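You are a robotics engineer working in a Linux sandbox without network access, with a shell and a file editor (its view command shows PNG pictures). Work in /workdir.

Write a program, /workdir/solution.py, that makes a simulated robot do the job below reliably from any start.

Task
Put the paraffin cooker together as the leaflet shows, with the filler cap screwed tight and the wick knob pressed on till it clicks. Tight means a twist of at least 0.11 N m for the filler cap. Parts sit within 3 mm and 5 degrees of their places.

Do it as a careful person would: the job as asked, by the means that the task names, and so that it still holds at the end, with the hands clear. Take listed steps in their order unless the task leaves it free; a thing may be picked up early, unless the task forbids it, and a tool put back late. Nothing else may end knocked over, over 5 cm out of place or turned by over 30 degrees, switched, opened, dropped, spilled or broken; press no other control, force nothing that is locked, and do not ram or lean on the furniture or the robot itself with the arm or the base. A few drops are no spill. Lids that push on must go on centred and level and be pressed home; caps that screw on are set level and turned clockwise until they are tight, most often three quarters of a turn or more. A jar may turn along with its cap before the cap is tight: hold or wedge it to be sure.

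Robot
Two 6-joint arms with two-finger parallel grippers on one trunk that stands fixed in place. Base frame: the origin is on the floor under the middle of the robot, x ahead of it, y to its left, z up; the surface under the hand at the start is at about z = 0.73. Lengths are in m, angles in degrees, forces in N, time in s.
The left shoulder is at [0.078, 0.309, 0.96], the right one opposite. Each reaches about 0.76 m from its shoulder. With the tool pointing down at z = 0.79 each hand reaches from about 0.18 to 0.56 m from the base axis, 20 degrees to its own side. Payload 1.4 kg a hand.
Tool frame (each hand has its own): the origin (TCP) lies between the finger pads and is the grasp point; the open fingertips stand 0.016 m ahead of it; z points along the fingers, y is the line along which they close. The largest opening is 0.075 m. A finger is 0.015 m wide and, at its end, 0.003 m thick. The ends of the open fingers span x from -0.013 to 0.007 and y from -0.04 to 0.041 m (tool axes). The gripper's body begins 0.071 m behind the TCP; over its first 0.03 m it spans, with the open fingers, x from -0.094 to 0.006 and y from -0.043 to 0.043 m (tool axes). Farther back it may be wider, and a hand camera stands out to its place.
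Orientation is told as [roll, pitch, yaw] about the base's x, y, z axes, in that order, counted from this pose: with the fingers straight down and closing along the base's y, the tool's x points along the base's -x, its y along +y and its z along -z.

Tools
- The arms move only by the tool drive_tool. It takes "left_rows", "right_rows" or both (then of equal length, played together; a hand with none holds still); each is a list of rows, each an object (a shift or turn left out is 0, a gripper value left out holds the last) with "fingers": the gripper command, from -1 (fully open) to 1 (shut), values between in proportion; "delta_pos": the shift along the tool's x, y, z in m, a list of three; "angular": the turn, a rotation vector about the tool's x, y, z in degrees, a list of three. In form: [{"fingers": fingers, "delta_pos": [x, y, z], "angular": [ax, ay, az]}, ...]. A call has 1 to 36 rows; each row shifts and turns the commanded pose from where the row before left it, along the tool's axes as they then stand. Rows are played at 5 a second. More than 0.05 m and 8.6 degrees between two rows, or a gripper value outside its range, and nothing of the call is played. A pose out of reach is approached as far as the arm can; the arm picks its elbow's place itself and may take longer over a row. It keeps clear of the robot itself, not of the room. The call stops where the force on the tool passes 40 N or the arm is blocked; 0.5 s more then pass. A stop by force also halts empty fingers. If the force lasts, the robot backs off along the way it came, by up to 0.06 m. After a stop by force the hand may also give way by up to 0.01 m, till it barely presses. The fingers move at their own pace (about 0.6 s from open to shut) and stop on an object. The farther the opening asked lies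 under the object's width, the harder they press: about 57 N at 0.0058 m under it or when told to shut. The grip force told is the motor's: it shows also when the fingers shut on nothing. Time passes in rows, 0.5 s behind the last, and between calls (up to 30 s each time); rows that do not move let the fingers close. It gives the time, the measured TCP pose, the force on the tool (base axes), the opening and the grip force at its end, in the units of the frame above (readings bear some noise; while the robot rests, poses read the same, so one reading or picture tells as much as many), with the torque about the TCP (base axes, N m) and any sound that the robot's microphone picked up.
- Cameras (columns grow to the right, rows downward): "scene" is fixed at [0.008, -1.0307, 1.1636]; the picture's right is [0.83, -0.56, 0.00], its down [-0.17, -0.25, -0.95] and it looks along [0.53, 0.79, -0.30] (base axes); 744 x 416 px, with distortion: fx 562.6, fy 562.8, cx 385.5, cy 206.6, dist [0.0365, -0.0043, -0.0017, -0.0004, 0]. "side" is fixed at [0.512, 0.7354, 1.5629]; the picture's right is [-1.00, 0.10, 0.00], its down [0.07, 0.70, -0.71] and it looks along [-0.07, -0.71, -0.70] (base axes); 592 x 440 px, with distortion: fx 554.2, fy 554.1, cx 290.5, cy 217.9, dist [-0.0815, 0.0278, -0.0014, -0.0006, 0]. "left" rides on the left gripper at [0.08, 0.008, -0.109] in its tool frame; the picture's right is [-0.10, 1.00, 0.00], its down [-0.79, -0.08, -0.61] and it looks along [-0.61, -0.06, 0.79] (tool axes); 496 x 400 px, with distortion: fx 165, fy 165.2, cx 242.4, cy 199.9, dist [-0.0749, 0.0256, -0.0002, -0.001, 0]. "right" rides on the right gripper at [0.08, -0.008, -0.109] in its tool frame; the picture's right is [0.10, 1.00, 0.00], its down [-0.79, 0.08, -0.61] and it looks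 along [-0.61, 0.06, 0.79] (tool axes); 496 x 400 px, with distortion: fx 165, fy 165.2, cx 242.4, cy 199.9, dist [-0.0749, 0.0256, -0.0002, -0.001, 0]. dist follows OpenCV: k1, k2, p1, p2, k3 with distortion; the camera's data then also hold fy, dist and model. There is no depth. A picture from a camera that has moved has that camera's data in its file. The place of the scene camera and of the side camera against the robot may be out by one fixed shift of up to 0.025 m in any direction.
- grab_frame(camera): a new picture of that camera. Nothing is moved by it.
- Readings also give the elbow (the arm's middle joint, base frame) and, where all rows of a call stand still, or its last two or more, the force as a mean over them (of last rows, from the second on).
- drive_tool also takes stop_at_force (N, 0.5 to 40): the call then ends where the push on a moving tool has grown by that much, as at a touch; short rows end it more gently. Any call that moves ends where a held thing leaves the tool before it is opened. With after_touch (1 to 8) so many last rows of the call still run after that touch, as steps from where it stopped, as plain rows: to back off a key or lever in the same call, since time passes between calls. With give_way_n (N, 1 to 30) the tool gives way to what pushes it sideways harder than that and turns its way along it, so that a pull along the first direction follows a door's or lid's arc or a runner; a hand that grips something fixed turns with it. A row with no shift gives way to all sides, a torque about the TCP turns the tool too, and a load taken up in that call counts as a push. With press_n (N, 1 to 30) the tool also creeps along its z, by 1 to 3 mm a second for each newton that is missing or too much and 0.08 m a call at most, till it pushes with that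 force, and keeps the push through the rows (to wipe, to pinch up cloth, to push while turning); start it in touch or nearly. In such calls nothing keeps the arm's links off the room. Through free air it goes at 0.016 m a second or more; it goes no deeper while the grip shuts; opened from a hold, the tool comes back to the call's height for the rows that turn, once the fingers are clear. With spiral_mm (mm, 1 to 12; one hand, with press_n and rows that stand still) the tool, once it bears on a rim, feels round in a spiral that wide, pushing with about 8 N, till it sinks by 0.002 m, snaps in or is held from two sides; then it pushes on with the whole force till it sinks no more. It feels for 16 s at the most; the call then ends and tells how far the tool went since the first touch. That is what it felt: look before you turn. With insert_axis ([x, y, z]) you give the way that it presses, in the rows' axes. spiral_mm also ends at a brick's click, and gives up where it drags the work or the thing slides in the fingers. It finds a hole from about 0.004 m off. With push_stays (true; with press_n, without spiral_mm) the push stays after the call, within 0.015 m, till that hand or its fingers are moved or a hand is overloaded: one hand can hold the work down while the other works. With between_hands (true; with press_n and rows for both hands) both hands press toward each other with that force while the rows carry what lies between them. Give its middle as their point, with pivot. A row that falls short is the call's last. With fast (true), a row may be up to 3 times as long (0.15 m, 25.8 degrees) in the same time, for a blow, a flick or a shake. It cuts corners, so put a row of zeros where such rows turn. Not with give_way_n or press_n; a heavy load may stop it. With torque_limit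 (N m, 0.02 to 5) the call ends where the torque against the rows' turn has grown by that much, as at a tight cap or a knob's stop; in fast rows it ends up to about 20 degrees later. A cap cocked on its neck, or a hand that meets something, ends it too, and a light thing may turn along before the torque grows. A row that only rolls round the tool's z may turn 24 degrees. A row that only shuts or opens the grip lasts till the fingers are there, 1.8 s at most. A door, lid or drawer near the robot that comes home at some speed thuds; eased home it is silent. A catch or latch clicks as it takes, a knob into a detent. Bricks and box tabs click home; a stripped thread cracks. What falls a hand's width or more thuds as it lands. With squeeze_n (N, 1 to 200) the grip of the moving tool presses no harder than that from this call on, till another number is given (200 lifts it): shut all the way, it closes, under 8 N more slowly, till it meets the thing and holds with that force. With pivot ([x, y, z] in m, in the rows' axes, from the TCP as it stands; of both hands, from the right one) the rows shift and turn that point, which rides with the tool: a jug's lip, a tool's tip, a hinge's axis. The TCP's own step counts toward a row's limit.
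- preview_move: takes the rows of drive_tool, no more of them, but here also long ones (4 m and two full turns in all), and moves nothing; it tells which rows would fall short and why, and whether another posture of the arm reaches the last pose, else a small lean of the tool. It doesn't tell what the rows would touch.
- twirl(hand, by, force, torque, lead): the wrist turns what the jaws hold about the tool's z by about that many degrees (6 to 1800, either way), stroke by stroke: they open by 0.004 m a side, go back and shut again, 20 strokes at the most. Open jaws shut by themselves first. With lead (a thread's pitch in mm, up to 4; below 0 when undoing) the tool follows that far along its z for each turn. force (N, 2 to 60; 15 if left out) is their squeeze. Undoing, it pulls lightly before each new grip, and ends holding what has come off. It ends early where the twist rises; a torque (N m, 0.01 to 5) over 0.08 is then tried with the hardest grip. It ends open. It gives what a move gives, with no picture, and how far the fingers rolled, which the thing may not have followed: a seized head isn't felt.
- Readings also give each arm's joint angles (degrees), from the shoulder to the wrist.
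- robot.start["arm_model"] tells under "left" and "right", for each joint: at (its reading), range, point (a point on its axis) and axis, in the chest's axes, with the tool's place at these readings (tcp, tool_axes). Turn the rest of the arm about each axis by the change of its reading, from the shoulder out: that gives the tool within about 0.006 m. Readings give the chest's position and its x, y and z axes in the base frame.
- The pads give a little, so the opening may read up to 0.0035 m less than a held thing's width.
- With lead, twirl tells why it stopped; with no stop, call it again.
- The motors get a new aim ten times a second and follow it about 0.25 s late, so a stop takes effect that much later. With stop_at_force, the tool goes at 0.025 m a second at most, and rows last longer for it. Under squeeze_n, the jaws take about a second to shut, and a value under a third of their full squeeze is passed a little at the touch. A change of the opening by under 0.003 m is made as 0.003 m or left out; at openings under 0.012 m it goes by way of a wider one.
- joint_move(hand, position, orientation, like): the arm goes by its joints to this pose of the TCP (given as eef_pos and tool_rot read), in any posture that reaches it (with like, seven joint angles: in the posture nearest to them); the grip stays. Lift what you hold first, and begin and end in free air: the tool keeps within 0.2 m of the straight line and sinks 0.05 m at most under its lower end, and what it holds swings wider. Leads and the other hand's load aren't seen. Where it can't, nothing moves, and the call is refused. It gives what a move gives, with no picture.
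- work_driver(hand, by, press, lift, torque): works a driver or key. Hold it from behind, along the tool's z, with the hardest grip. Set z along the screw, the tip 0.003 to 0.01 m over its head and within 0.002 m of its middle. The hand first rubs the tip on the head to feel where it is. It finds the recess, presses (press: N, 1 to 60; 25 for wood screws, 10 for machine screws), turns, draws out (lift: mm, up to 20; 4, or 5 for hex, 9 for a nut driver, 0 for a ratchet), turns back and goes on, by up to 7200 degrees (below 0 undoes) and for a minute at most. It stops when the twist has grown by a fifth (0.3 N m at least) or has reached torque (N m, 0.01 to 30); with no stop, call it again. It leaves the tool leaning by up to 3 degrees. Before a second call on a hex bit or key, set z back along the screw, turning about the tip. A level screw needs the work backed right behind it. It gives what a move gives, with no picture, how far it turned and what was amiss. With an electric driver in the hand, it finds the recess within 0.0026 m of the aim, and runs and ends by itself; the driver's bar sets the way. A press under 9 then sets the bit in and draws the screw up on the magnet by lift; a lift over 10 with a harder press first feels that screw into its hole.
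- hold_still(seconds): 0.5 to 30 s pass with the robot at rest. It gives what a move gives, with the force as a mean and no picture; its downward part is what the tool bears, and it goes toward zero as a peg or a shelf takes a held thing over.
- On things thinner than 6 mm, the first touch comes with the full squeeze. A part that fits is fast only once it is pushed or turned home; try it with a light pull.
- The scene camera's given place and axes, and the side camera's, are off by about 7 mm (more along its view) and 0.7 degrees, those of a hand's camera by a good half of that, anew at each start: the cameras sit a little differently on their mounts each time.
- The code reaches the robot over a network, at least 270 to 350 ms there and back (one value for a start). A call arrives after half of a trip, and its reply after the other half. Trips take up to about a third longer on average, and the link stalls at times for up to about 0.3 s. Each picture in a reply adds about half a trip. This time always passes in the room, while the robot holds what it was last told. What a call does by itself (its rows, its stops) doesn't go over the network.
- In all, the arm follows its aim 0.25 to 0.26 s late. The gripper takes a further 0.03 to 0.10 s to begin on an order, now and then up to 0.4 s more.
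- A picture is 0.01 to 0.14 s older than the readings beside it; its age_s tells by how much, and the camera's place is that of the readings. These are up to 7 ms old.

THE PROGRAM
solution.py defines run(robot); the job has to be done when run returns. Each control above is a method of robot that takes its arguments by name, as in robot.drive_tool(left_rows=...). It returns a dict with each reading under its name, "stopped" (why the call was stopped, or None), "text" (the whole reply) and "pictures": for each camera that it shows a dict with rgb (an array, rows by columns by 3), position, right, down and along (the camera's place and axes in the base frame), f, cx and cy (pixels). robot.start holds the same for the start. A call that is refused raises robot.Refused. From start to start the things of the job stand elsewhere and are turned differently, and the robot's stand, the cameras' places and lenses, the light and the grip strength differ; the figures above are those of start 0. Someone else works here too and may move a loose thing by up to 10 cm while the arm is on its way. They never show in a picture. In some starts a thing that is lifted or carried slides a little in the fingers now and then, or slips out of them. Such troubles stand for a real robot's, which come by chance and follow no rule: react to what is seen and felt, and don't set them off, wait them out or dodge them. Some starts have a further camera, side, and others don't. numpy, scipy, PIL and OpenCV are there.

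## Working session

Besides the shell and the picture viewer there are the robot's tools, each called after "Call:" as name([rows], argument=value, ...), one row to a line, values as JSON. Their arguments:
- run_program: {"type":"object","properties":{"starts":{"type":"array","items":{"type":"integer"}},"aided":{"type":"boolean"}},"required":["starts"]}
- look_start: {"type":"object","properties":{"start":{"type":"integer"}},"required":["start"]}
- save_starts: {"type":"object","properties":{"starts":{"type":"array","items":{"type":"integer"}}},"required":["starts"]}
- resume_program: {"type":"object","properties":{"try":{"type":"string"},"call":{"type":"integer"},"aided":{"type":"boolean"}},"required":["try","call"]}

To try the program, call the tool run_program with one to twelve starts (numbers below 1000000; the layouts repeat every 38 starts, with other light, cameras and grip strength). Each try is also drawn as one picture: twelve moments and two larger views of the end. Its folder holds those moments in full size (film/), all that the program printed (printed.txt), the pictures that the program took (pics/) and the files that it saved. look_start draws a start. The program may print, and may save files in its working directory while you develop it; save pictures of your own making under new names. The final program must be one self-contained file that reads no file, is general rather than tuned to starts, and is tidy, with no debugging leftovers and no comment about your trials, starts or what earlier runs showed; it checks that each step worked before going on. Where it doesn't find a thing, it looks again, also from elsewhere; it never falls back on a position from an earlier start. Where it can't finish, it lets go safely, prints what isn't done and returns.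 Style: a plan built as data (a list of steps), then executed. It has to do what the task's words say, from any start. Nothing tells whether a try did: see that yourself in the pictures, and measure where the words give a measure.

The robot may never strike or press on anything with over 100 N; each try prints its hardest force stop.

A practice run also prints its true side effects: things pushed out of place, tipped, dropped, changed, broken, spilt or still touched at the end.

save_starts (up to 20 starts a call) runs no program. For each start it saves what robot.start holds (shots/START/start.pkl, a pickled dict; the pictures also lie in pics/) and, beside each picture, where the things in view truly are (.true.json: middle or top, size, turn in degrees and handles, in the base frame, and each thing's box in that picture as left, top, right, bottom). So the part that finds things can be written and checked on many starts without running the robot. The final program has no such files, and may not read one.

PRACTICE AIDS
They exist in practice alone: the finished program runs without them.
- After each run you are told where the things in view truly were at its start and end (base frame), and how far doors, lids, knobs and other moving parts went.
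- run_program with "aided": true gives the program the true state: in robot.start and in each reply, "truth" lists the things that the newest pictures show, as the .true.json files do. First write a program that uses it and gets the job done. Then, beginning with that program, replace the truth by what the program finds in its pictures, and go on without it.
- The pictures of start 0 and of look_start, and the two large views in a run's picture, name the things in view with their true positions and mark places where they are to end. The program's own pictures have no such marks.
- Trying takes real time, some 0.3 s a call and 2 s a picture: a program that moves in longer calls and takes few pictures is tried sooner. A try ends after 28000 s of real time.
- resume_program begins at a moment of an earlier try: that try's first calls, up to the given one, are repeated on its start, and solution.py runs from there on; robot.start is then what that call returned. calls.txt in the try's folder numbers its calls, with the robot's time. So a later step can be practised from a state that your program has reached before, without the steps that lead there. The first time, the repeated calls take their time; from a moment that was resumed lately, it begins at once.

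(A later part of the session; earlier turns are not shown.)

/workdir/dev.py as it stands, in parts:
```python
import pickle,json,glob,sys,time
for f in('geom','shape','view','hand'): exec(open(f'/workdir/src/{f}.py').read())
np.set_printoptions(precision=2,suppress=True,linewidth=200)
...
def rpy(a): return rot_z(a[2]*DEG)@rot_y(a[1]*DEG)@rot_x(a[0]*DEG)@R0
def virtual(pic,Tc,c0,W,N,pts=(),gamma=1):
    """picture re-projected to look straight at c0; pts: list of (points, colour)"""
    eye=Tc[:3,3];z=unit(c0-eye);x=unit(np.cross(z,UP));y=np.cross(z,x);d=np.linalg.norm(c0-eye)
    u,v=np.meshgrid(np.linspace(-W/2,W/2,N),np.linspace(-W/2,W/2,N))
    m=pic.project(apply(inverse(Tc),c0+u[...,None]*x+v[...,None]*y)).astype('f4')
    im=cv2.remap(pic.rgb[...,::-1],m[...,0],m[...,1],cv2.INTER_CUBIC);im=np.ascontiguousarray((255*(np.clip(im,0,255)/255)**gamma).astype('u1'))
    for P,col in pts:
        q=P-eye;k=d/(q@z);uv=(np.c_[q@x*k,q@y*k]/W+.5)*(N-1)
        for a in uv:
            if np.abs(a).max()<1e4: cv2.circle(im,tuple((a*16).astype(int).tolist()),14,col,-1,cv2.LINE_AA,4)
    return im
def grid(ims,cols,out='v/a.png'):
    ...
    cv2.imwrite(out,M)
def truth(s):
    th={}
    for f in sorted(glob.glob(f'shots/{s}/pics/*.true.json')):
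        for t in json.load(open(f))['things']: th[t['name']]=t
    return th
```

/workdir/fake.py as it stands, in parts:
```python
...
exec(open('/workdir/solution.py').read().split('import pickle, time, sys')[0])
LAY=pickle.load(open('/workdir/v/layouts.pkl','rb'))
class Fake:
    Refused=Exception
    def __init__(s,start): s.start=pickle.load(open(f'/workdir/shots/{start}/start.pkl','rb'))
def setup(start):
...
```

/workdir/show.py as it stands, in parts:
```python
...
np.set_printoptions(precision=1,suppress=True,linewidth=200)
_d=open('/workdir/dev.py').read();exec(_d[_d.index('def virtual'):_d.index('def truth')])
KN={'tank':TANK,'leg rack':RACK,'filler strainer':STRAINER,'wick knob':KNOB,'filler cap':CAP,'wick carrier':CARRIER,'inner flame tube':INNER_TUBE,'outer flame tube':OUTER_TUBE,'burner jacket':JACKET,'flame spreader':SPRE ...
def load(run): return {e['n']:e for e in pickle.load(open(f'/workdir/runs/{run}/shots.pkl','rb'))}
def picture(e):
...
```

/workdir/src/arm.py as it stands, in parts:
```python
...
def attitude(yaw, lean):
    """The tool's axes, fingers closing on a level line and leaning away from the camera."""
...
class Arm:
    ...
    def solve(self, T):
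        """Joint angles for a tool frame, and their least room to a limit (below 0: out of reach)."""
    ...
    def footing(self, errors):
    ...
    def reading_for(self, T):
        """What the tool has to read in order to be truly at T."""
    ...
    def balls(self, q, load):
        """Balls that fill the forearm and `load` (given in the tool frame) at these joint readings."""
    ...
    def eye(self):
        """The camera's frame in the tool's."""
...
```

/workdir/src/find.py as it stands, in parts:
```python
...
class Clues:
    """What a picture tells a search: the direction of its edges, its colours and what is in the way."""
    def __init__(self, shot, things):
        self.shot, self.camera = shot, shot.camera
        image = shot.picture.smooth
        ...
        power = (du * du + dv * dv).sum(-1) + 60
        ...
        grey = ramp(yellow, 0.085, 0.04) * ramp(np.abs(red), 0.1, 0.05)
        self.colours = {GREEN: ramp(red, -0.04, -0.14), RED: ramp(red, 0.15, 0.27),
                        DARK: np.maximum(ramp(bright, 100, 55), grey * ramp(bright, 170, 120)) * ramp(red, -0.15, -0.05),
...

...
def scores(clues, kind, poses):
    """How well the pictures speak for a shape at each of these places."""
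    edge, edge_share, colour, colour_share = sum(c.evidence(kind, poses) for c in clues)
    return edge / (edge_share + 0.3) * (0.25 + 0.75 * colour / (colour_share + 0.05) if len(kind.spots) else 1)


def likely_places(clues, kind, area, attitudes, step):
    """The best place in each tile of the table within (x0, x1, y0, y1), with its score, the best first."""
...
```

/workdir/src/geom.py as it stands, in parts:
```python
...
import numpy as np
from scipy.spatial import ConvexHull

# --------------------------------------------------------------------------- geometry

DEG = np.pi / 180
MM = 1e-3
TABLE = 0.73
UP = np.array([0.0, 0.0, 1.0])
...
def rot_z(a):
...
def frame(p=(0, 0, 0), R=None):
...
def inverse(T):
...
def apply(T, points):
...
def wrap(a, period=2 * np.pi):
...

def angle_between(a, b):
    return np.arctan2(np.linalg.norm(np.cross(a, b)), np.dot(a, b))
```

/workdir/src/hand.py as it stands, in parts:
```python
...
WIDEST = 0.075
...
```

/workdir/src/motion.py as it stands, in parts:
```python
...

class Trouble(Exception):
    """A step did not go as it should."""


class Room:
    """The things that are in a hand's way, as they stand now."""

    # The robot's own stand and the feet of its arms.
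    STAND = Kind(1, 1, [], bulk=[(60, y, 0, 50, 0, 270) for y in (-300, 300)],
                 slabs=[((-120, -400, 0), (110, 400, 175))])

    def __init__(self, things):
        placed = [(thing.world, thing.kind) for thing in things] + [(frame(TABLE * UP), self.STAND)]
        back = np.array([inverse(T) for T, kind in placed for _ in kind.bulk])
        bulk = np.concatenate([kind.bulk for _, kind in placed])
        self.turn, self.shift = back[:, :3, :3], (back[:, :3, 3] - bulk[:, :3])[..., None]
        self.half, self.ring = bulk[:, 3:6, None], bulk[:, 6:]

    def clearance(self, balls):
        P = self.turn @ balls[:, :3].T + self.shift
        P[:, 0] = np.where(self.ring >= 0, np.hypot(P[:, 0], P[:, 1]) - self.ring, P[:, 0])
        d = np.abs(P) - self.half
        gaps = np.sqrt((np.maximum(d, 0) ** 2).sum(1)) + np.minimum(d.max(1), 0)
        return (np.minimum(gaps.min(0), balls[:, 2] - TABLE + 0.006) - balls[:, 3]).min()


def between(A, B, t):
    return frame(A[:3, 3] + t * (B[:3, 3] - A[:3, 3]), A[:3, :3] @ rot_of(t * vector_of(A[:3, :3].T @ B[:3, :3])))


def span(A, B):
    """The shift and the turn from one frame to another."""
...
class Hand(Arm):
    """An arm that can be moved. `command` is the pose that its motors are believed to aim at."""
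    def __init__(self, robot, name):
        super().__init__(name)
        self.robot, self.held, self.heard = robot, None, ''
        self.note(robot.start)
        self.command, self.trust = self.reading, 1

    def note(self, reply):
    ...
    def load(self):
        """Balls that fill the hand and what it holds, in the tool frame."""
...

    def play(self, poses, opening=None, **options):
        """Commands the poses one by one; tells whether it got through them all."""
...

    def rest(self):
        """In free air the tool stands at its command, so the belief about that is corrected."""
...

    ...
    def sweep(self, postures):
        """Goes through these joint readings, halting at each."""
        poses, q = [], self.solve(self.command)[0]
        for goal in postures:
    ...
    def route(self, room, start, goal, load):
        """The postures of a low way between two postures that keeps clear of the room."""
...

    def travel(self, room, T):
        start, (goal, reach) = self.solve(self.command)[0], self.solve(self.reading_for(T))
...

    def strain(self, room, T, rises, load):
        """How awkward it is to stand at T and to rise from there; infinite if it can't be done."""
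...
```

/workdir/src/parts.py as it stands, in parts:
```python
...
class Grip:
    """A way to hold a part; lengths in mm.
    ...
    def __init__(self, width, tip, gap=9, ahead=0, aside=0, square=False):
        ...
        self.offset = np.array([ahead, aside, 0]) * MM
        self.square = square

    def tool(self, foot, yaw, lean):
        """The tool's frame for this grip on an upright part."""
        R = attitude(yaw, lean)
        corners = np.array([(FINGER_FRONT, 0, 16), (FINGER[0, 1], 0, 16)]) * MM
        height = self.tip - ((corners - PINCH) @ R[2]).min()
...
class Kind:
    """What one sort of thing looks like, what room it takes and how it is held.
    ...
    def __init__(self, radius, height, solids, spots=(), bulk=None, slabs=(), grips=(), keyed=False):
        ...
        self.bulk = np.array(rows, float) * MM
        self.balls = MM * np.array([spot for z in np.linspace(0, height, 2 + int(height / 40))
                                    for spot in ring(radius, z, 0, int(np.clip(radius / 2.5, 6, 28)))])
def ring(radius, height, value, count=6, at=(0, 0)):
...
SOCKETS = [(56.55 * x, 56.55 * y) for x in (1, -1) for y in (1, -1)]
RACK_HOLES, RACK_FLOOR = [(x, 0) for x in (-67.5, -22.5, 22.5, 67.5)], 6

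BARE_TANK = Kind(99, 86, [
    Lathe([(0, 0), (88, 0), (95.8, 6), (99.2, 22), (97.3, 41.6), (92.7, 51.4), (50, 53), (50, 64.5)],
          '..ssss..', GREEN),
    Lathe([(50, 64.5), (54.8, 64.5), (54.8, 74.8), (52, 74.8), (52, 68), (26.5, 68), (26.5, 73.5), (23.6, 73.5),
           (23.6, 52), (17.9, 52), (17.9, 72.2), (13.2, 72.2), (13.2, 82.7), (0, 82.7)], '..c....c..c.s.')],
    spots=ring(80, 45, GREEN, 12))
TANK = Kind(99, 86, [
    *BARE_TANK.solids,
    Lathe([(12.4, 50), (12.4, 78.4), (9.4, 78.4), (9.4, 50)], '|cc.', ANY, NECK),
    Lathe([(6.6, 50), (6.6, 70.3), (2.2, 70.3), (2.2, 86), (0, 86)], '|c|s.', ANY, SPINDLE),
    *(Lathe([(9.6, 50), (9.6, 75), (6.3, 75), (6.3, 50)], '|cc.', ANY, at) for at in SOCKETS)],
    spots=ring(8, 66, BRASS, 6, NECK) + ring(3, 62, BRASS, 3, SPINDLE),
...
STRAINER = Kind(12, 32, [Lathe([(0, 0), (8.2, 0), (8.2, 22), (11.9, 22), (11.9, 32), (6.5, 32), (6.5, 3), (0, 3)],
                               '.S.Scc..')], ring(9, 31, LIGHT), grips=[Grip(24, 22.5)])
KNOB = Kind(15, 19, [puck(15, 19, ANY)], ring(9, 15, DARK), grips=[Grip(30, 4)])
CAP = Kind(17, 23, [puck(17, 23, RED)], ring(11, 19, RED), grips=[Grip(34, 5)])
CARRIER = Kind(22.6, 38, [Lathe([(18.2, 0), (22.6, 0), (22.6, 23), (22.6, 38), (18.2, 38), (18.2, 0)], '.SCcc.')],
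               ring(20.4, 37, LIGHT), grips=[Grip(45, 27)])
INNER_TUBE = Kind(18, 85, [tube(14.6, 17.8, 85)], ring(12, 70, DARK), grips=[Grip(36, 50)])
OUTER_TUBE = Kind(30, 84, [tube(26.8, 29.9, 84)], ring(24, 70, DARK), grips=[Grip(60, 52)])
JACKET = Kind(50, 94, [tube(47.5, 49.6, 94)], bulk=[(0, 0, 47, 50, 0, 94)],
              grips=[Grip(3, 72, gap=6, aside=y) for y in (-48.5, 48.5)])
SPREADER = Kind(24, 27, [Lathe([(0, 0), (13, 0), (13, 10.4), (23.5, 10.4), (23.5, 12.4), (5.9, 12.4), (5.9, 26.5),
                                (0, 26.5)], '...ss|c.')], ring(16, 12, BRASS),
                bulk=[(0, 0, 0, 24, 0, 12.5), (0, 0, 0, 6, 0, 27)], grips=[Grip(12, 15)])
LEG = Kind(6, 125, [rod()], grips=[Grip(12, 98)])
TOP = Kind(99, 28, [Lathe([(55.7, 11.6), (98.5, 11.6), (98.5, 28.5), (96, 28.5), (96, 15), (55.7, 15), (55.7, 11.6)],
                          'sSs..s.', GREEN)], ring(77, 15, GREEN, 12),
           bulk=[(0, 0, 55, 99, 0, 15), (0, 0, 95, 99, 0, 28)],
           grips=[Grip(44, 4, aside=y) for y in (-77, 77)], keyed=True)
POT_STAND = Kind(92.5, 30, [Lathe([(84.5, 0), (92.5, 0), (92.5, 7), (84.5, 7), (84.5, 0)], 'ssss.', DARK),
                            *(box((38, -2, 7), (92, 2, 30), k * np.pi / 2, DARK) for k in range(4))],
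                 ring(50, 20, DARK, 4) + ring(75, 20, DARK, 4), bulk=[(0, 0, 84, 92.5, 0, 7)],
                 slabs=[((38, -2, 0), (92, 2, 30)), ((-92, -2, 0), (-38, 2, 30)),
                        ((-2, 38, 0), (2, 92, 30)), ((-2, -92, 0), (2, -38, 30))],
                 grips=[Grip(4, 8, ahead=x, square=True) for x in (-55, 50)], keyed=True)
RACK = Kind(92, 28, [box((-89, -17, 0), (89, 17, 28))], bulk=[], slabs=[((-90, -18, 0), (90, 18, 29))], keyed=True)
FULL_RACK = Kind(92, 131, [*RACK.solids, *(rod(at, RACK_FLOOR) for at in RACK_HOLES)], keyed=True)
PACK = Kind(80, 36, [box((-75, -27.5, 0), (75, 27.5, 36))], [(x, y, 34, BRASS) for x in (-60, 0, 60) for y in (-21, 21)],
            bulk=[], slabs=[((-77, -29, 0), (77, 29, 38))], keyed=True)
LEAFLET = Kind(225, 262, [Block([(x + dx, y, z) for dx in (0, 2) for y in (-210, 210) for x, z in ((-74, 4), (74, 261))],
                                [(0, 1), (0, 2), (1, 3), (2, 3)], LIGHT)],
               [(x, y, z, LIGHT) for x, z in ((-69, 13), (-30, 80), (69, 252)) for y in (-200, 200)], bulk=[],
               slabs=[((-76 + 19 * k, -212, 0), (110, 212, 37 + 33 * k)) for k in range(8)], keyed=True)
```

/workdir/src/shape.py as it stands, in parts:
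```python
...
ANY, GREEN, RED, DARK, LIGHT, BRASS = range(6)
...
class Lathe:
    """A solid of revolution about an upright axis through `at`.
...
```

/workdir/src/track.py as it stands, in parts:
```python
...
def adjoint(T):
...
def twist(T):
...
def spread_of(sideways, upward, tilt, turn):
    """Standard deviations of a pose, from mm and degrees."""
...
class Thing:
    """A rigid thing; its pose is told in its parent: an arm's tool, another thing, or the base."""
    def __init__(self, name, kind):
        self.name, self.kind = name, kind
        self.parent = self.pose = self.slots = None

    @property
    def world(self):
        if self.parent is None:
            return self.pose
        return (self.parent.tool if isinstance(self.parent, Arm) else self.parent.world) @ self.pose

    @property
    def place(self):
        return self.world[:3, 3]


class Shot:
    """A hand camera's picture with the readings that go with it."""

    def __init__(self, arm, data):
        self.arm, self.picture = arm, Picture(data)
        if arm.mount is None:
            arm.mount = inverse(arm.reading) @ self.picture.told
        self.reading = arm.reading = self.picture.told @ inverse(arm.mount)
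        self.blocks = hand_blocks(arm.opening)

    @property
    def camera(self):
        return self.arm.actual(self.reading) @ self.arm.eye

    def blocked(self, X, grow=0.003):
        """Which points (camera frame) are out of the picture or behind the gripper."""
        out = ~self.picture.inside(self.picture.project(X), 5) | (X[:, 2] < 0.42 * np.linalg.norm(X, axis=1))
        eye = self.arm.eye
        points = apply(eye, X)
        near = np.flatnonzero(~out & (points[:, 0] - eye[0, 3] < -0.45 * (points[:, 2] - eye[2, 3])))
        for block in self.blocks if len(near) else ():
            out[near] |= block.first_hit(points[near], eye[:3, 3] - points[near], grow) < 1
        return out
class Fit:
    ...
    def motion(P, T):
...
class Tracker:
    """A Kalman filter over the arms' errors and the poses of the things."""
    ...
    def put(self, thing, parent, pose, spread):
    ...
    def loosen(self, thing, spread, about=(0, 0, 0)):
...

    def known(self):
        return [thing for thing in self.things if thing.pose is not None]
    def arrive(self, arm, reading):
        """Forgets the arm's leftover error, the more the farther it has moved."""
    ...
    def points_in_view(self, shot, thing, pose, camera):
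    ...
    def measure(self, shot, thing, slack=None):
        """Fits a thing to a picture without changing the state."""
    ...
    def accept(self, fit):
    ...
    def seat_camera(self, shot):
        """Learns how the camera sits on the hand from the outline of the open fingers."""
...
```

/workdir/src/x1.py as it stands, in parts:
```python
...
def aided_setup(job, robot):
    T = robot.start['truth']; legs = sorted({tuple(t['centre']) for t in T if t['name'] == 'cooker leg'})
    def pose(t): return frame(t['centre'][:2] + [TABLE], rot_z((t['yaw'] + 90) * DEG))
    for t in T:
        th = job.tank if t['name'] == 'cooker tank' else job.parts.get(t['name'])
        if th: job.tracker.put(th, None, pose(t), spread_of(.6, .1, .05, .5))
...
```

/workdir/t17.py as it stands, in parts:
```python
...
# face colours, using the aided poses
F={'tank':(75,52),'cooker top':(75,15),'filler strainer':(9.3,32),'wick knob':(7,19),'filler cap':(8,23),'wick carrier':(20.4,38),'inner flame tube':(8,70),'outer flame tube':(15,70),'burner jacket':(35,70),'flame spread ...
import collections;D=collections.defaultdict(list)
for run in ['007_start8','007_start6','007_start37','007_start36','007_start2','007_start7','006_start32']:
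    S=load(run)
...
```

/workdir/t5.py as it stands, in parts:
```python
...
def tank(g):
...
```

```bash
cd /workdir; python3 - <<'E'
p='src/motion.py';s=open(p).read()
a=s.index('class Trouble');b=s.index('def between')
s=s[:a]+'''class Trouble(Exception):
    """A step did not go as it should."""


class Room:
    """What is in a hand's way: shapes with their frames, and balls that fill the other arm."""

    def __init__(self, placed, other=None):
        back = np.array([inverse(T) for T, kind in placed for _ in kind.bulk])
        bulk = np.concatenate([kind.bulk for _, kind in placed])
        self.turn, self.shift = back[:, :3, :3], (back[:, :3, 3] - bulk[:, :3])[..., None]
        self.half, self.ring = bulk[:, 3:6, None], bulk[:, 6:]
        self.other = other

    def clearance(self, balls):
        P = self.turn @ balls[:, :3].T + self.shift
        P[:, 0] = np.where(self.ring >= 0, np.hypot(P[:, 0], P[:, 1]) - self.ring, P[:, 0])
        d = np.abs(P) - self.half
        gaps = np.sqrt((np.maximum(d, 0) ** 2).sum(1)) + np.minimum(d.max(1), 0)
        gaps = np.minimum(gaps.min(0), balls[:, 2] - TABLE + np.minimum(0.35 * balls[:, 3] + 0.002, 0.006))
        if self.other is not None:
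            gaps = np.minimum(gaps, (cdist(balls[:, :3], self.other[:, :3]) - self.other[:, 3]).min(1) - 0.03)
        return (gaps - balls[:, 3]).min()


'''+s[b:]
s=s.replace('''        self.robot, self.held, self.heard = robot, None, ''
''','''        self.robot, self.heard = robot, ''
        self.held = self.grip = None
''')
a=s.index('    def play(');b=s.index('    def rest(')
s=s[:a]+'''    @property
    def joints(self):
        return self.solve(self.command)[0]

    @property
    def rest_joints(self):
        """A posture out of the other arm's way."""
        return self.solve(frame(self.base + (0.2, 0.17 * self.side, 0.04), attitude(0.5 * self.side, 20 * DEG)))[0]

    def play(self, poses, opening=None, **options):
        """Commands the poses one by one; tells whether it got through them all."""
        for first in range(0, len(poses), 36):
            chain = [self.command, *poses[first:first + 36]]
            steps = [twist(inverse(a) @ b) for a, b in zip(chain, chain[1:])]
            rows = [{'delta_pos': s[:3].tolist(), 'angular': (s[3:] / DEG).tolist()} for s in steps]
            if opening is not None:
                rows[0]['fingers'] = float(np.clip(1 - 2 * opening / WIDEST, -1, 1))
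            reply = self.robot.drive_tool(**{self.name + '_rows': rows}, **options)
            self.note(reply)
            self.heard += reply['text']
            self.command = chain[-1]
            cut_short = bool(reply['stopped']) or 'out of reach' in reply['text']
            if cut_short or 'press_n' in options:
                self.command, self.trust = self.reading, 0
            if self.held is not None and opening is None and not self.grip.holds(self.opening):
                part, self.held = self.held, None
                part.lose(self.tool @ part.pose)
                raise Trouble(f'the {part.name} slipped out of the fingers')
            if cut_short:
                return False
        return True

'''+s[b:]
s=s.replace("poses, q = [], self.solve(self.command)[0]","poses, q = [], self.joints")
a=s.index('    def travel(');b=s.index('    def strain(')
s=s[:a]+'''    def travel(self, room, goal):
        """Goes round what is in the room to these joint readings."""
        if not self.sweep(self.route(room, self.joints, goal, self.load)):
            if span(self.reading, self.chain(goal)[0])[0] > 0.008:
                raise Trouble(f'the {self.name} hand was stopped on its way')

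    def joints_for(self, T):
        q, reach = self.solve(self.reading_for(T))
        if reach < -2 * DEG:
            raise Trouble(f'the {self.name} hand does not reach that far')
        return q

'''+s[b:]
open(p,'w').write(s)

p='src/geom.py';s=open(p).read()
s=s.replace("from scipy.spatial import ConvexHull\n","from scipy.spatial import ConvexHull\nfrom scipy.spatial.distance import cdist\n")
s=s.replace('''def angle_between(a, b):
    return np.arctan2(np.linalg.norm(np.cross(a, b)), np.dot(a, b))
''','''def angle_between(a, b):
    return np.arctan2(np.linalg.norm(np.cross(a, b)), np.dot(a, b))


def heading(T):
    return np.arctan2(T[1, 0], T[0, 0])


def turned(T, by):
    return T @ frame(R=rot_z(by))
''')
open(p,'w').write(s)

p='src/parts.py';s=open(p).read()
s=s.replace('''        self.square = square
''','''        self.square = square
        self.release = max(width + 8, 13) * MM

    def holds(self, opening):
        return max(self.width - 0.005, 0.001) < opening < self.width + 0.003
''')
s=s.replace('''TOP = Kind(99, 28, [Lathe([(55.7, 11.6), (98.5, 11.6), (98.5, 28.5), (96, 28.5), (96, 15), (55.7, 15), (55.7, 11.6)],
                          'sSs..s.', GREEN)], ring(77, 15, GREEN, 12),
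           bulk=[(0, 0, 55, 99, 0, 15), (0, 0, 95, 99, 0, 28)],
           grips=[Grip(44, 4, aside=y) for y in (-77, 77)], keyed=True)
''','''TOP = Kind(99, 28, [Lathe([(55.7, 11.6), (98.5, 11.6), (98.5, 28.5), (96, 28.5), (96, 15), (55.7, 15), (55.7, 11.6)],
                          'sSs..s.', GREEN)], ring(77, 15, GREEN, 12),
           bulk=[(0, 0, 55, 99, 0, 15), (0, 0, 95, 99, 0, 28)],
           grips=[Grip(44, 4, aside=y) for y in (-77, 77)], keyed=True)
TOP_SOCKETS = Kind(90, 12, [Lathe([(0, 0), (9.6, 0), (9.6, 11.6)], '.S.', GREEN, at) for at in SOCKETS])
''')
s=s.replace("ring(50, 20, DARK, 4) + ring(75, 20, DARK, 4), bulk=","ring(88.5, 4, DARK, 12), bulk=")
s=s.rstrip('\n')+'''
ROBOT_STAND = Kind(1, 1, [], bulk=[(60, y, 0, 68, 0, 270) for y in (-300, 300)],
                   slabs=[((-120, -480, 0), (163, 480, 152))])


'''
open(p,'w').write(s)

p='src/track.py';s=open(p).read()
s=s.replace('''        self.parent = self.pose = self.slots = None
''','''        self.parent = self.pose = self.slots = self.last_seen = None

    def lose(self, last_seen):
        self.parent, self.pose, self.last_seen = None, None, last_seen
''')
open(p,'w').write(s)
E
cat > src/scene.py <<'E'
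# --------------------------------------------------------------------------- the scene

# Places of the tool from which the table is seen: x, y, heading and lean (degrees).
VIEWS = {'left': [(0.27, 0.40, 15, 12), (0.42, 0.32, 40, 22), (0.35, 0.30, -55, 30), (0.50, 0.20, -30, 28),
                  (0.28, 0.18, -5, 28), (0.36, 0.05, -55, 20), (0.33, 0.00, 25, 18)],
         'right': [(0.25, -0.50, 0, 20), (0.36, -0.48, 30, 33), (0.45, -0.35, -15, 30), (0.33, -0.30, -10, 10),
                   (0.42, -0.28, 45, 15), (0.45, -0.02, 25, 25), (0.30, -0.08, -15, 18)]}
VIEW_HEIGHT = 0.96
WORKTOP = (0.13, 0.85, -0.72, 0.56)
FOUND = 0.27
ON_TABLE = spread_of(4, 0.1, 0.05, 2)


def lying_at(x, y, turn=0.0):
    return frame((x, y, TABLE), rot_z(turn))


def around(place, reach):
    return place[0] - reach, place[0] + reach, place[1] - reach, place[1] + reach


class Scene:
    """What is known about the things on the table, and how more is found out."""

    def __init__(self, robot, parts):
        self.hands = [Hand(robot, 'left'), Hand(robot, 'right')]
        self.parts = parts
        self.legs = [part for part in parts if part.kind is LEG]
        self.top = next(part for part in parts if part.kind is TOP)
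        self.tank, self.rack = Thing('tank', TANK), Thing('leg rack', RACK)
        self.others = [Thing('candle pack', PACK), Thing('leaflet', LEAFLET), Thing('second leaflet', LEAFLET)]
        self.tracker = Tracker(self.hands, [self.tank, self.rack, *parts, *self.others])
        for hand in self.hands:
            self.tracker.seat_camera(Shot(hand, robot.start['pictures'][hand.name]))

    def other(self, hand):
        return self.hands[hand is self.hands[0]]

    def placed(self, *but):
        return [(t.world, t.kind) for t in self.tracker.known() if t not in but and not isinstance(t.parent, Hand)]

    def room(self, hand, *but, parked=False):
        """What is in this hand's way, with the other hand where it is or else parked."""
        other = self.other(hand)
        stand = hand.footing(hand.errors) @ frame(TABLE * UP)
        return Room([*self.placed(*but), (stand, ROBOT_STAND)],
                    other.balls(other.rest_joints if parked else other.joints, other.load))

    def go(self, hand, T):
        hand.travel(self.room(hand), hand.joints_for(T))

    def park(self, hand):
        if span(hand.command, hand.chain(hand.rest_joints)[0])[0] > 0.02:
            hand.travel(self.room(hand), hand.rest_joints)

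    # ----- following known things

    def shoot(self, hand):
        shot = hand.shoot()
        self.tracker.arrive(hand, shot.reading)
        return shot

    def follow(self, shot, thing, least=0.35, slack=None):
        """Takes in where a picture shows a thing, which may have shifted by about `slack`."""
        fit = self.tracker.measure(shot, thing)
        if slack is not None:
            loose = self.tracker.measure(shot, thing, slack)
            if loose.count >= 15 and loose.quality > max(fit.quality + 0.08, 0.45):
                self.tracker.loosen(thing, slack, thing.kind.middle)
                fit = loose
        fit.good = fit.count >= 15 and fit.quality > least and fit.surprise < 5
        if fit.good:
            self.tracker.accept(fit)
        return fit

    def look(self, hand, *wanted):
        """Takes a picture and tells whether the wanted things are about where they are thought to be."""
        shot = self.shoot(hand)
        seen = [self.follow(shot, thing, slack=spread_of(3, 4, 4, 2) if thing is hand.held
                            else spread_of(5, 0.1, 0.1, 3)).good for thing in wanted]
        for thing in (self.tank, *self.parts):
            if thing not in wanted and thing.pose is not None and thing.parent is None:
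                if np.linalg.norm(thing.place - shot.camera[:3, 3]) < 0.36:
                    self.follow(shot, thing, 0.45)
        return all(seen)

    def settle(self, shots, *things):
        """Fits things to many pictures, the clearest fits first; gives how many were good."""
        left = [(shot, thing) for shot in shots for thing in things]
        left = [(s, t) for s, t in left if np.linalg.norm(t.place - s.camera[:3, 3]) < 0.42 + 1.5 * t.kind.radius]
        left.sort(key=lambda pair: np.linalg.norm(pair[1].place - pair[0].camera[:3, 3]))
        count = len(left)
        for least in (0.62, 0.55, 0.48, 0.4):
            for shot, thing in list(left):
                self.tracker.arrive(shot.arm, shot.reading)
                if self.follow(shot, thing, least).good:
                    left.remove((shot, thing))
        return count - len(left)

    # ----- finding things

    def survey(self):
        shots = []
        for hand in self.hands:
            self.park(self.other(hand))
            for x, y, yaw, lean in VIEWS[hand.name]:
                self.go(hand, frame((x, y, VIEW_HEIGHT), attitude(yaw * DEG, lean * DEG)))
                shots.append(self.shoot(hand))
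        return shots

    def find_tank(self, shots):
        """Finds the two big green things, and from them how the arms and their cameras are off."""
        places = [T for _, T in likely_places([Clues(shot, []) for shot in shots], GREEN_RING, WORKTOP, 0.01)]
        first = places[0]
        second = next((T for T in places if span(first, T)[0] > 0.17), None)
        if second is None:
            return False
        self.tank.kind = BARE_TANK

        def agreement(pair):
            qualities = []
            for thing, T in zip((self.tank, self.top), pair):
                self.tracker.put(thing, None, T, spread_of(12, 0.1, 0.05, 0.1))
            for thing in (self.tank, self.top):
                fits = [self.tracker.measure(shot, thing) for shot in shots]
                qualities += sorted([fit.quality for fit in fits if fit.count > 60] + [0] * 4)[-4:]
            return np.mean(qualities)

        agreement(max([(first, second), (second, first)], key=agreement))
        good = self.settle(shots, self.tank, self.top)
        self.tank.kind = TANK
        self.find_heading(self.tank, TANK, shots, 360)
        return good > 8 and self.settle(shots, self.tank) > 3

    def find_heading(self, thing, kind, shots, period):
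        """Turns a thing about its axis to where the pictures show its details."""
        clues, turns = [Clues(shot, []) for shot in shots], np.arange(-period / 2, period / 2, 2) * DEG
        values = [scores(clues, kind, turned(thing.world, turn)[None])[0] for turn in turns]
        self.tracker.turn(thing, turns[np.argmax(values)])
        self.tracker.loosen(thing, spread_of(0, 0, 0, 2))
        return max(values)

    def find(self, thing, shots, area=WORKTOP, turns=(0,)):
        """Searches pictures for a thing that stands on the table."""
        kind = FULL_RACK if thing is self.rack else thing.kind
        thing.lose(thing.last_seen)
        known = [t for t in self.tracker.known() if not isinstance(t.parent, Hand)]
        clues, room = [Clues(shot, known) for shot in shots], Room(self.placed())
        step = np.clip(kind.radius / 8, 0.003, 0.005)
        for value, T in likely_places(clues, kind, area, step, [lying_at(0, 0, turn * DEG) for turn in turns]):
            core = np.c_[apply(T, kind.middle + 0.7 * (kind.core - kind.middle)), np.zeros(len(kind.core))]
            if value > FOUND and room.clearance(core) > 0:
                self.tracker.put(thing, None, T, ON_TABLE)
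                break
        else:
            return False
        if thing is self.rack:
            for leg, at in zip(self.legs, RACK_HOLES):
                self.tracker.put(leg, thing, frame(np.r_[at, RACK_FLOOR] * MM), spread_of(0.4, 0.2, 0.5, 0.1))
            self.settle(shots, *self.legs)
        if kind is POT_STAND:
            self.find_heading(thing, kind, shots, 90)
        if thing not in self.others:
            self.settle(shots, thing)
        return True

    def take_stock(self):
        """Finds everything on the table."""
        shots = self.survey()
        if not self.find_tank(shots):
            raise Trouble('the tank is not to be seen')
        pack, *leaflets = self.others
        for leaflet in leaflets:
            self.find(leaflet, shots, (0.5, 1.0, -0.4, 1.0))
        loose = [part for part in self.parts if part.kind not in (TOP, LEG)]
        for thing in [self.rack, pack, *sorted(loose, key=lambda part: -part.kind.radius)]:
            self.find(thing, shots)


E
python3 - <<'E'
p='/workdir/src/find.py';s=open(p).read()
s=s.replace("def likely_places(clues, kind, area, attitudes, step):","def likely_places(clues, kind, area, step, attitudes=(frame(TABLE * UP),)):")
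s=s.replace('''    return edge / (edge_share + 0.3) * (0.25 + 0.75 * colour / (colour_share + 0.05) if len(kind.spots) else 1)
''','''    if not kind.solids:
        return colour / (colour_share + 0.3)
    return edge / (edge_share + 0.3) * (0.25 + 0.75 * colour / (colour_share + 0.05) if len(kind.spots) else 1)
''')
open(p,'w').write(s)
p='/workdir/src/parts.py';s=open(p).read()
s=s.replace('''...c....c..c.s.')],
    spots=ring(80, 45, GREEN, 12))''','XX')
s=s.replace("""'..c....c..c.s.')],
    spots=ring(80, 45, GREEN, 12))""","""'..c....c..c.s.')])""")
s=s.replace("BARE_TANK = Kind","GREEN_RING = Kind(99, 50, [], ring(78, 30, GREEN, 16))\nBARE_TANK = Kind")
s=s.replace('''        self.balls = MM''','''        self.core = self.bulk[:, :3] + np.maximum(self.bulk[:, 6:], 0) * [1, 0, 0]
        self.balls = MM''')
open(p,'w').write(s)
p='/workdir/src/track.py';s=open(p).read()
s=s.replace('''    def known(self):''','''    def turn(self, thing, by):
        """Turns a thing's frame about its axis, keeping what is known about where it stands."""
        thing.pose, A = turned(thing.pose, by), np.eye(len(self.cov))
        A[thing.slots, thing.slots] = adjoint(frame(R=rot_z(-by)))
        self.cov = A @ self.cov @ A.T

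    def known(self):''')
open(p,'w').write(s)
E
cat > fd.py <<'E'
import pickle,time,sys
exec(''.join(open(f'/workdir/src/{f}.py').read() for f in 'geom shape view hand parts arm track motion find scene'.split()))
np.set_printoptions(precision=2,suppress=True,linewidth=200)
_d=open('/workdir/dev.py').read();exec(_d[_d.index('def virtual'):_d.index('def truth')])
LAY=pickle.load(open('/workdir/v/layouts.pkl','rb'))
KN={'filler strainer':STRAINER,'wick knob':KNOB,'filler cap':CAP,'wick carrier':CARRIER,'inner flame tube':INNER_TUBE,'outer flame tube':OUTER_TUBE,'burner jacket':JACKET,'flame spreader':SPREADER,'cooker top':TOP,'pot stand':POT_STAND,**{f'leg {i}':LEG for i in range(1,5)}}
def data(e):
    T=e['told'];return dict(rgb=e['rgb'],f=e['focal'][0],fy=e['focal'][1],cx=e['centre'][0],cy=e['centre'][1],dist=e['dist'],position=T[:3,3],right=T[:3,0],down=T[:3,1],along=T[:3,2])
class Fake:
    Refused=Exception
    def __init__(s,start): s.start=pickle.load(open(f'/workdir/shots/{start}/start.pkl','rb'))
def loadrun(run,count=12):
    S=pickle.load(open(f'/workdir/runs/{run}/shots.pkl','rb'))[:count];start=int(run.split('start')[1])
    job=Scene(Fake(start if start<38 else 0),[Thing(*i) for i in KN.items()]);H={h.name:h for h in job.hands};shots=[]
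    for e in S:
        h=H[e['hand']];h.mount=inverse(e['reading'])@e['told'];h.opening=e['opening'];shots.append(Shot(h,data(e)))
    return job,shots,S,LAY[start%38]
def compare(job,L):
    o=[]
    for t in job.tracker.known():
        c=[x for x in L if x['name']=={'tank':'cooker tank'}.get(t.name,'cooker leg' if t.kind is LEG else t.name)]
        if c:
            x=min(c,key=lambda x:np.linalg.norm(t.place[:2]-x['centre'][:2]));d=np.round((t.place[:2]-x['centre'][:2])/MM).astype(int)
            o.append(f"{t.name.replace('flame ','').replace('filler ','').replace('wick ','')[:5]}{d[0]:+d}{d[1]:+d}"+(f"/{wrap(heading(t.world)/DEG-x['yaw']-90,360 if t is job.tank else 90):.0f}" if t.kind in (TANK,POT_STAND) else ''))
        else: o.append(f'{t.name[:6]}{t.place[:2]}')
    return ' '.join(o)+' MISSING '+str([t.name for t in job.tracker.things if t.pose is None])
RUNS=['007_start8','007_start6','007_start37','007_start36','007_start2','007_start7','006_start32']
E
cat > t18.py <<'E'
exec(open('fd.py').read())
_s=Scene.settle
def st(self,shots,*t):
    r=_s(self,shots,*t);print(t[0].name[:8],r,end=', ');return r
Scene.settle=st
for run in sys.argv[1:]:
    job,shots,S,L=loadrun(run);job.survey=lambda:shots;t=time.time()
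    job.take_stock();print('\n',run,round(time.time()-t),compare(job,L))
    for h in job.hands: print('   ',h.errors[:6]/DEG,h.errors[6:9]/MM,h.errors[9:12]/DEG,h.errors[16:19]/MM)
E
export OMP_NUM_THREADS=1 OPENBLAS_NUM_THREADS=1; python3 t18.py 007_start8 007_start37 > v/o1.txt 2>&1 & python3 t18.py 007_start6 006_start32; wait; cat v/o1.txt
```

```text
tank 18, tank 8, leg 1 12, leg rack 7, pot stan 6, burner j 1, outer fl 3, flame sp 1, wick car 4, inner fl 1, filler c 2, wick kno 3, filler s 5, 
 007_start6 72 tank-5-1/-1 leg ra[0.37 0.28] strai-5-1 knob-3+0 cap-3-1 carri-4+0 inner-8-2 outer-7-2 burne-8-2 sprea-8-3 cooke-4-1 pot s-6-4/-0 leg 1-4-1 leg 2-4-2 leg 3-4-2 leg 4-4-2 candl-2+2 leafle[ 0.6  -0.11] second[0.61 0.67] MISSING []
    [-0.24  1.09  0.2   0.89  0.86  0.26] [ 1.18 -0.68 -0.43] [-0.21 -1.33 -0.24] [-0.11 -0.09  5.79]
    [-0.23  0.79  0.96  2.45 -0.34 -3.67] [ 6.41  1.99 -0.09] [ 0.16 -1.39 -0.04] [-3.49  1.91 -8.14]
tank 19, tank 10, leg 1 11, leg rack 6, pot stan 9, burner j 4, outer fl 1, flame sp 4, wick car 5, inner fl 1, filler c 5, wick kno 6, filler s 4, 
 006_start32 76 tank+1-2/-0 leg ra[0.48 0.33] strai-1-1 knob+0-2 cap+0-3 carri+0-1 inner+0-3 outer+0-4 burne+3-3 sprea+2-3 cooke+0-1 pot s+2-3/2 leg 1-2-1 leg 2-3-1 leg 3-2-1 leg 4-2-1 candle[0.47 0.45] leafle[ 0.68 -0.06] second[0.72 0.73] MISSING []
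    [-0.22 -0.13  0.52 -1.02  1.73  3.12] [-3.96 -7.04 -0.2 ] [ 0.07 -1.01 -0.11] [ -4.12   0.63 -10.23]
    [ 0.25  0.34 -0.57 -2.31 -2.18 -3.4 ] [-12.55   2.2    0.  ] [ 0.29 -0.69  0.21] [-0.96 -0.66 -5.69]
tank 20, tank 11, leg 1 7, leg rack 6, pot stan 7, burner j 3, outer fl 4, flame sp 3, wick car 2, inner fl 2, filler c 1, wick kno 3, filler s 4, 
 007_start8 64 tank-3+0/-1 leg ra[0.53 0.33] strai-1+1 knob+0+1 cap+2+1 carri+0+2 inner-4-1 outer-4-1 burne-4-4 sprea-5-2 cooke-1+0 pot s-2-2/-0 leg 1-1+0 leg 2-1+0 leg 3-1-1 leg 4-1-1 candle[0.53 0.45] leafle[ 0.74 -0.03] second[0.76 0.72] MISSING []
    [ 0.24 -0.   -0.09 -3.15 -0.65 -5.1 ] [-15.12   4.05  -0.22] [ 0.42 -0.68  0.03] [ 2.16  1.55 -2.95]
    [-0.54  0.94  0.41  0.58  0.86 -0.63] [ 0.3   2.4  -1.49] [-0.   -1.46 -0.35] [-0.4  -0.49  3.76]
tank 10, tank 0, Traceback (most recent call last):
  File "/workdir/t18.py", line 8, in <module>
    job.take_stock();print('\n',run,round(time.time()-t),compare(job,L))
    ~~~~~~~~~~~~~~^^
  File "<string>", line 1337, in take_stock
Trouble: the tank is not to be seen
```

```bash
cd /workdir; cat > t19.py <<'E'
exec(open('fd.py').read())
for run in sys.argv[1:]:
    job,shots,S,L=loadrun(run);W=S[0]['things'];tk,tp=W['tank'][:2,3],W['cooker top'][:2,3]
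    R=likely_places([Clues(shot, []) for shot in shots], GREEN_RING, WORKTOP, 0.01)
    first=R[0][1];second=next(T for _,T in R if span(first,T)[0]>.17)
    print(run,[(round(float(v),2),T[:2,3]) for v,T in R[:4]],tk,tp)
    job.tank.kind=BARE_TANK
    for pair in [(first,second),(second,first)]:
        for thing,T in zip((job.tank,job.top),pair): job.tracker.put(thing,None,T,spread_of(12,.1,.05,.1))
        for thing in (job.tank,job.top):
            F=[job.tracker.measure(s,thing) for s in shots]
            print('  ',thing.name[:6],np.round((thing.place[:2]-W[thing.name][:2,3])/MM),' '.join(f'{f.count}/{f.quality:.2f}' for f in F))
E
export OMP_NUM_THREADS=1 OPENBLAS_NUM_THREADS=1; python3 t19.py 007_start37 007_start6 007_start2
```

```text
007_start37 [(0.88, array([0.45, 0.02])), (0.75, array([0.43, 0.55])), (0.72, array([ 0.38, -0.19])), (0.72, array([0.45, 0.55]))] [ 0.37 -0.2 ] [0.46 0.04]
   tank [ 78. 215.] 125/0.33 41/0.24 113/0.47 213/0.36 236/0.39 211/0.33 64/0.29 22/0.34 70/0.43 196/0.32 219/0.27 212/0.33
   cooker [-30. 513.] 92/0.10 109/0.17 65/0.15 42/0.23 0/0.00 60/0.22 0/0.00 0/0.00 63/0.24 0/0.00 32/0.41 28/0.26
   tank [ 58. 745.] 98/0.11 187/0.18 80/0.14 25/0.31 0/0.00 49/0.23 0/0.00 0/0.00 69/0.31 0/0.00 6/0.00 14/0.31
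   cooker [-10. -17.] 97/0.59 40/0.28 104/0.63 122/0.69 144/0.65 130/0.65 59/0.60 23/0.51 82/0.62 111/0.64 135/0.60 133/0.58
007_start6 [(0.82, array([0.39, 0.13])), (0.62, array([ 0.31, -0.1 ])), (0.61, array([0.39, 0.16])), (0.55, array([0.24, 0.55]))] [ 0.31 -0.11] [0.39 0.13]
   tank [ 83. 239.] 175/0.34 55/0.46 220/0.48 189/0.36 176/0.34 222/0.37 14/0.26 0/0.00 131/0.41 69/0.44 153/0.47 216/0.40
   cooker [ -82. -229.] 1/0.00 0/0.00 113/0.40 18/0.57 133/0.51 108/0.46 103/0.39 0/0.00 140/0.51 8/0.00 62/0.57 117/0.51
   tank [3. 9.] 3/0.00 0/0.00 164/0.61 11/0.59 198/0.66 222/0.72 163/0.35 0/0.00 225/0.69 22/0.68 183/0.69 220/0.69
   cooker [-2.  1.] 115/0.61 42/0.68 139/0.63 56/0.73 69/0.71 135/0.61 38/0.46 0/0.00 87/0.64 55/0.57 116/0.63 138/0.60
007_start2 [(0.93, array([0.45, 0.23])), (0.65, array([ 0.43, -0.02])), (0.55, array([ 0.45, -0.01])), (0.47, array([0.4, 0.1]))] [ 0.42 -0.01] [0.46 0.23]
   tank [ 29. 236.] 165/0.40 201/0.35 168/0.51 215/0.39 69/0.52 161/0.40 6/0.00 0/0.00 80/0.45 77/0.34 123/0.41 171/0.36
   cooker [ -26. -245.] 59/0.41 19/0.55 96/0.37 108/0.37 140/0.51 142/0.44 76/0.30 25/0.37 99/0.37 95/0.43 142/0.46 141/0.40
   tank [  9. -14.] 76/0.67 13/0.38 103/0.68 198/0.70 235/0.71 229/0.72 113/0.68 22/0.55 107/0.64 205/0.66 238/0.67 229/0.71
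   cooker [-6.  5.] 98/0.68 102/0.70 121/0.72 116/0.70 55/0.71 106/0.64 8/0.00 0/0.00 65/0.61 60/0.57 83/0.60 120/0.64
```

```bash
cd /workdir; sed -i 's/GREEN: ramp(red, -0.04, -0.14)/GREEN: ramp((g - np.maximum(r, b)) \/ total, 0.02, 0.08)/' src/find.py; sed -i 's/ring(78, 30, GREEN, 16)/ring(80, 38, GREEN, 16)/' src/parts.py
cat >> fd.py <<'E'
def overlay(job,shot,thing,W,N=300):
    cam=shot.camera;E=job.tracker.points_in_view(shot,thing,inverse(cam)@thing.world,cam)
    return virtual(shot.picture,cam,apply(thing.world,thing.kind.middle),W,N,[(apply(thing.world,E[:,:3]),(0,255,255))],.7)
E
cat > t20.py <<'E'
exec(open('fd.py').read())
ims=[]
for run in sys.argv[1:]:
    job,shots,S,L=loadrun(run);job.find_tank(shots);W=S[0]['things']
    for n in ('pot stand','burner jacket','outer flame tube','inner flame tube','flame spreader'):
        th=[p for p in job.parts if p.name==n][0];job.find(th,shots,around(W[n][:3,3],.05))
    print(compare(job,L))
    for n in ('burner jacket','outer flame tube','inner flame tube'):
        th=[p for p in job.parts if p.name==n][0]
        for s in sorted(shots,key=lambda s:np.linalg.norm(s.camera[:3,3]-th.place))[:4]:
            f=job.tracker.measure(s,th)
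            im=overlay(job,s,th,th.kind.size*2.8);cv2.putText(im,f'{f.count} {f.quality:.2f} {f.surprise:.1f}',(3,14),0,.5,(255,255,0),1);ims.append(im)
grid(ims,6)
E
export OMP_NUM_THREADS=1 OPENBLAS_NUM_THREADS=1; python3 t20.py 006_start32 007_start6
```

```text
tank-6-4/-0 inner-8-5 outer-9-5 burne-5-5 sprea-6-5 cooke-6-3 pot s-5-5/2 MISSING ['leg rack', 'filler strainer', 'wick knob', 'filler cap', 'wick carrier', 'leg 1', 'leg 2', 'leg 3', 'leg 4', 'candle pack', 'leaflet', 'second leaflet']
tank-6+0/-0 inner-6-2 outer-5-2 burne-5-2 sprea-5-2 cooke-7+0 pot s-4-2/1 MISSING ['leg rack', 'filler strainer', 'wick knob', 'filler cap', 'wick carrier', 'leg 1', 'leg 2', 'leg 3', 'leg 4', 'candle pack', 'leaflet', 'second leaflet']
```

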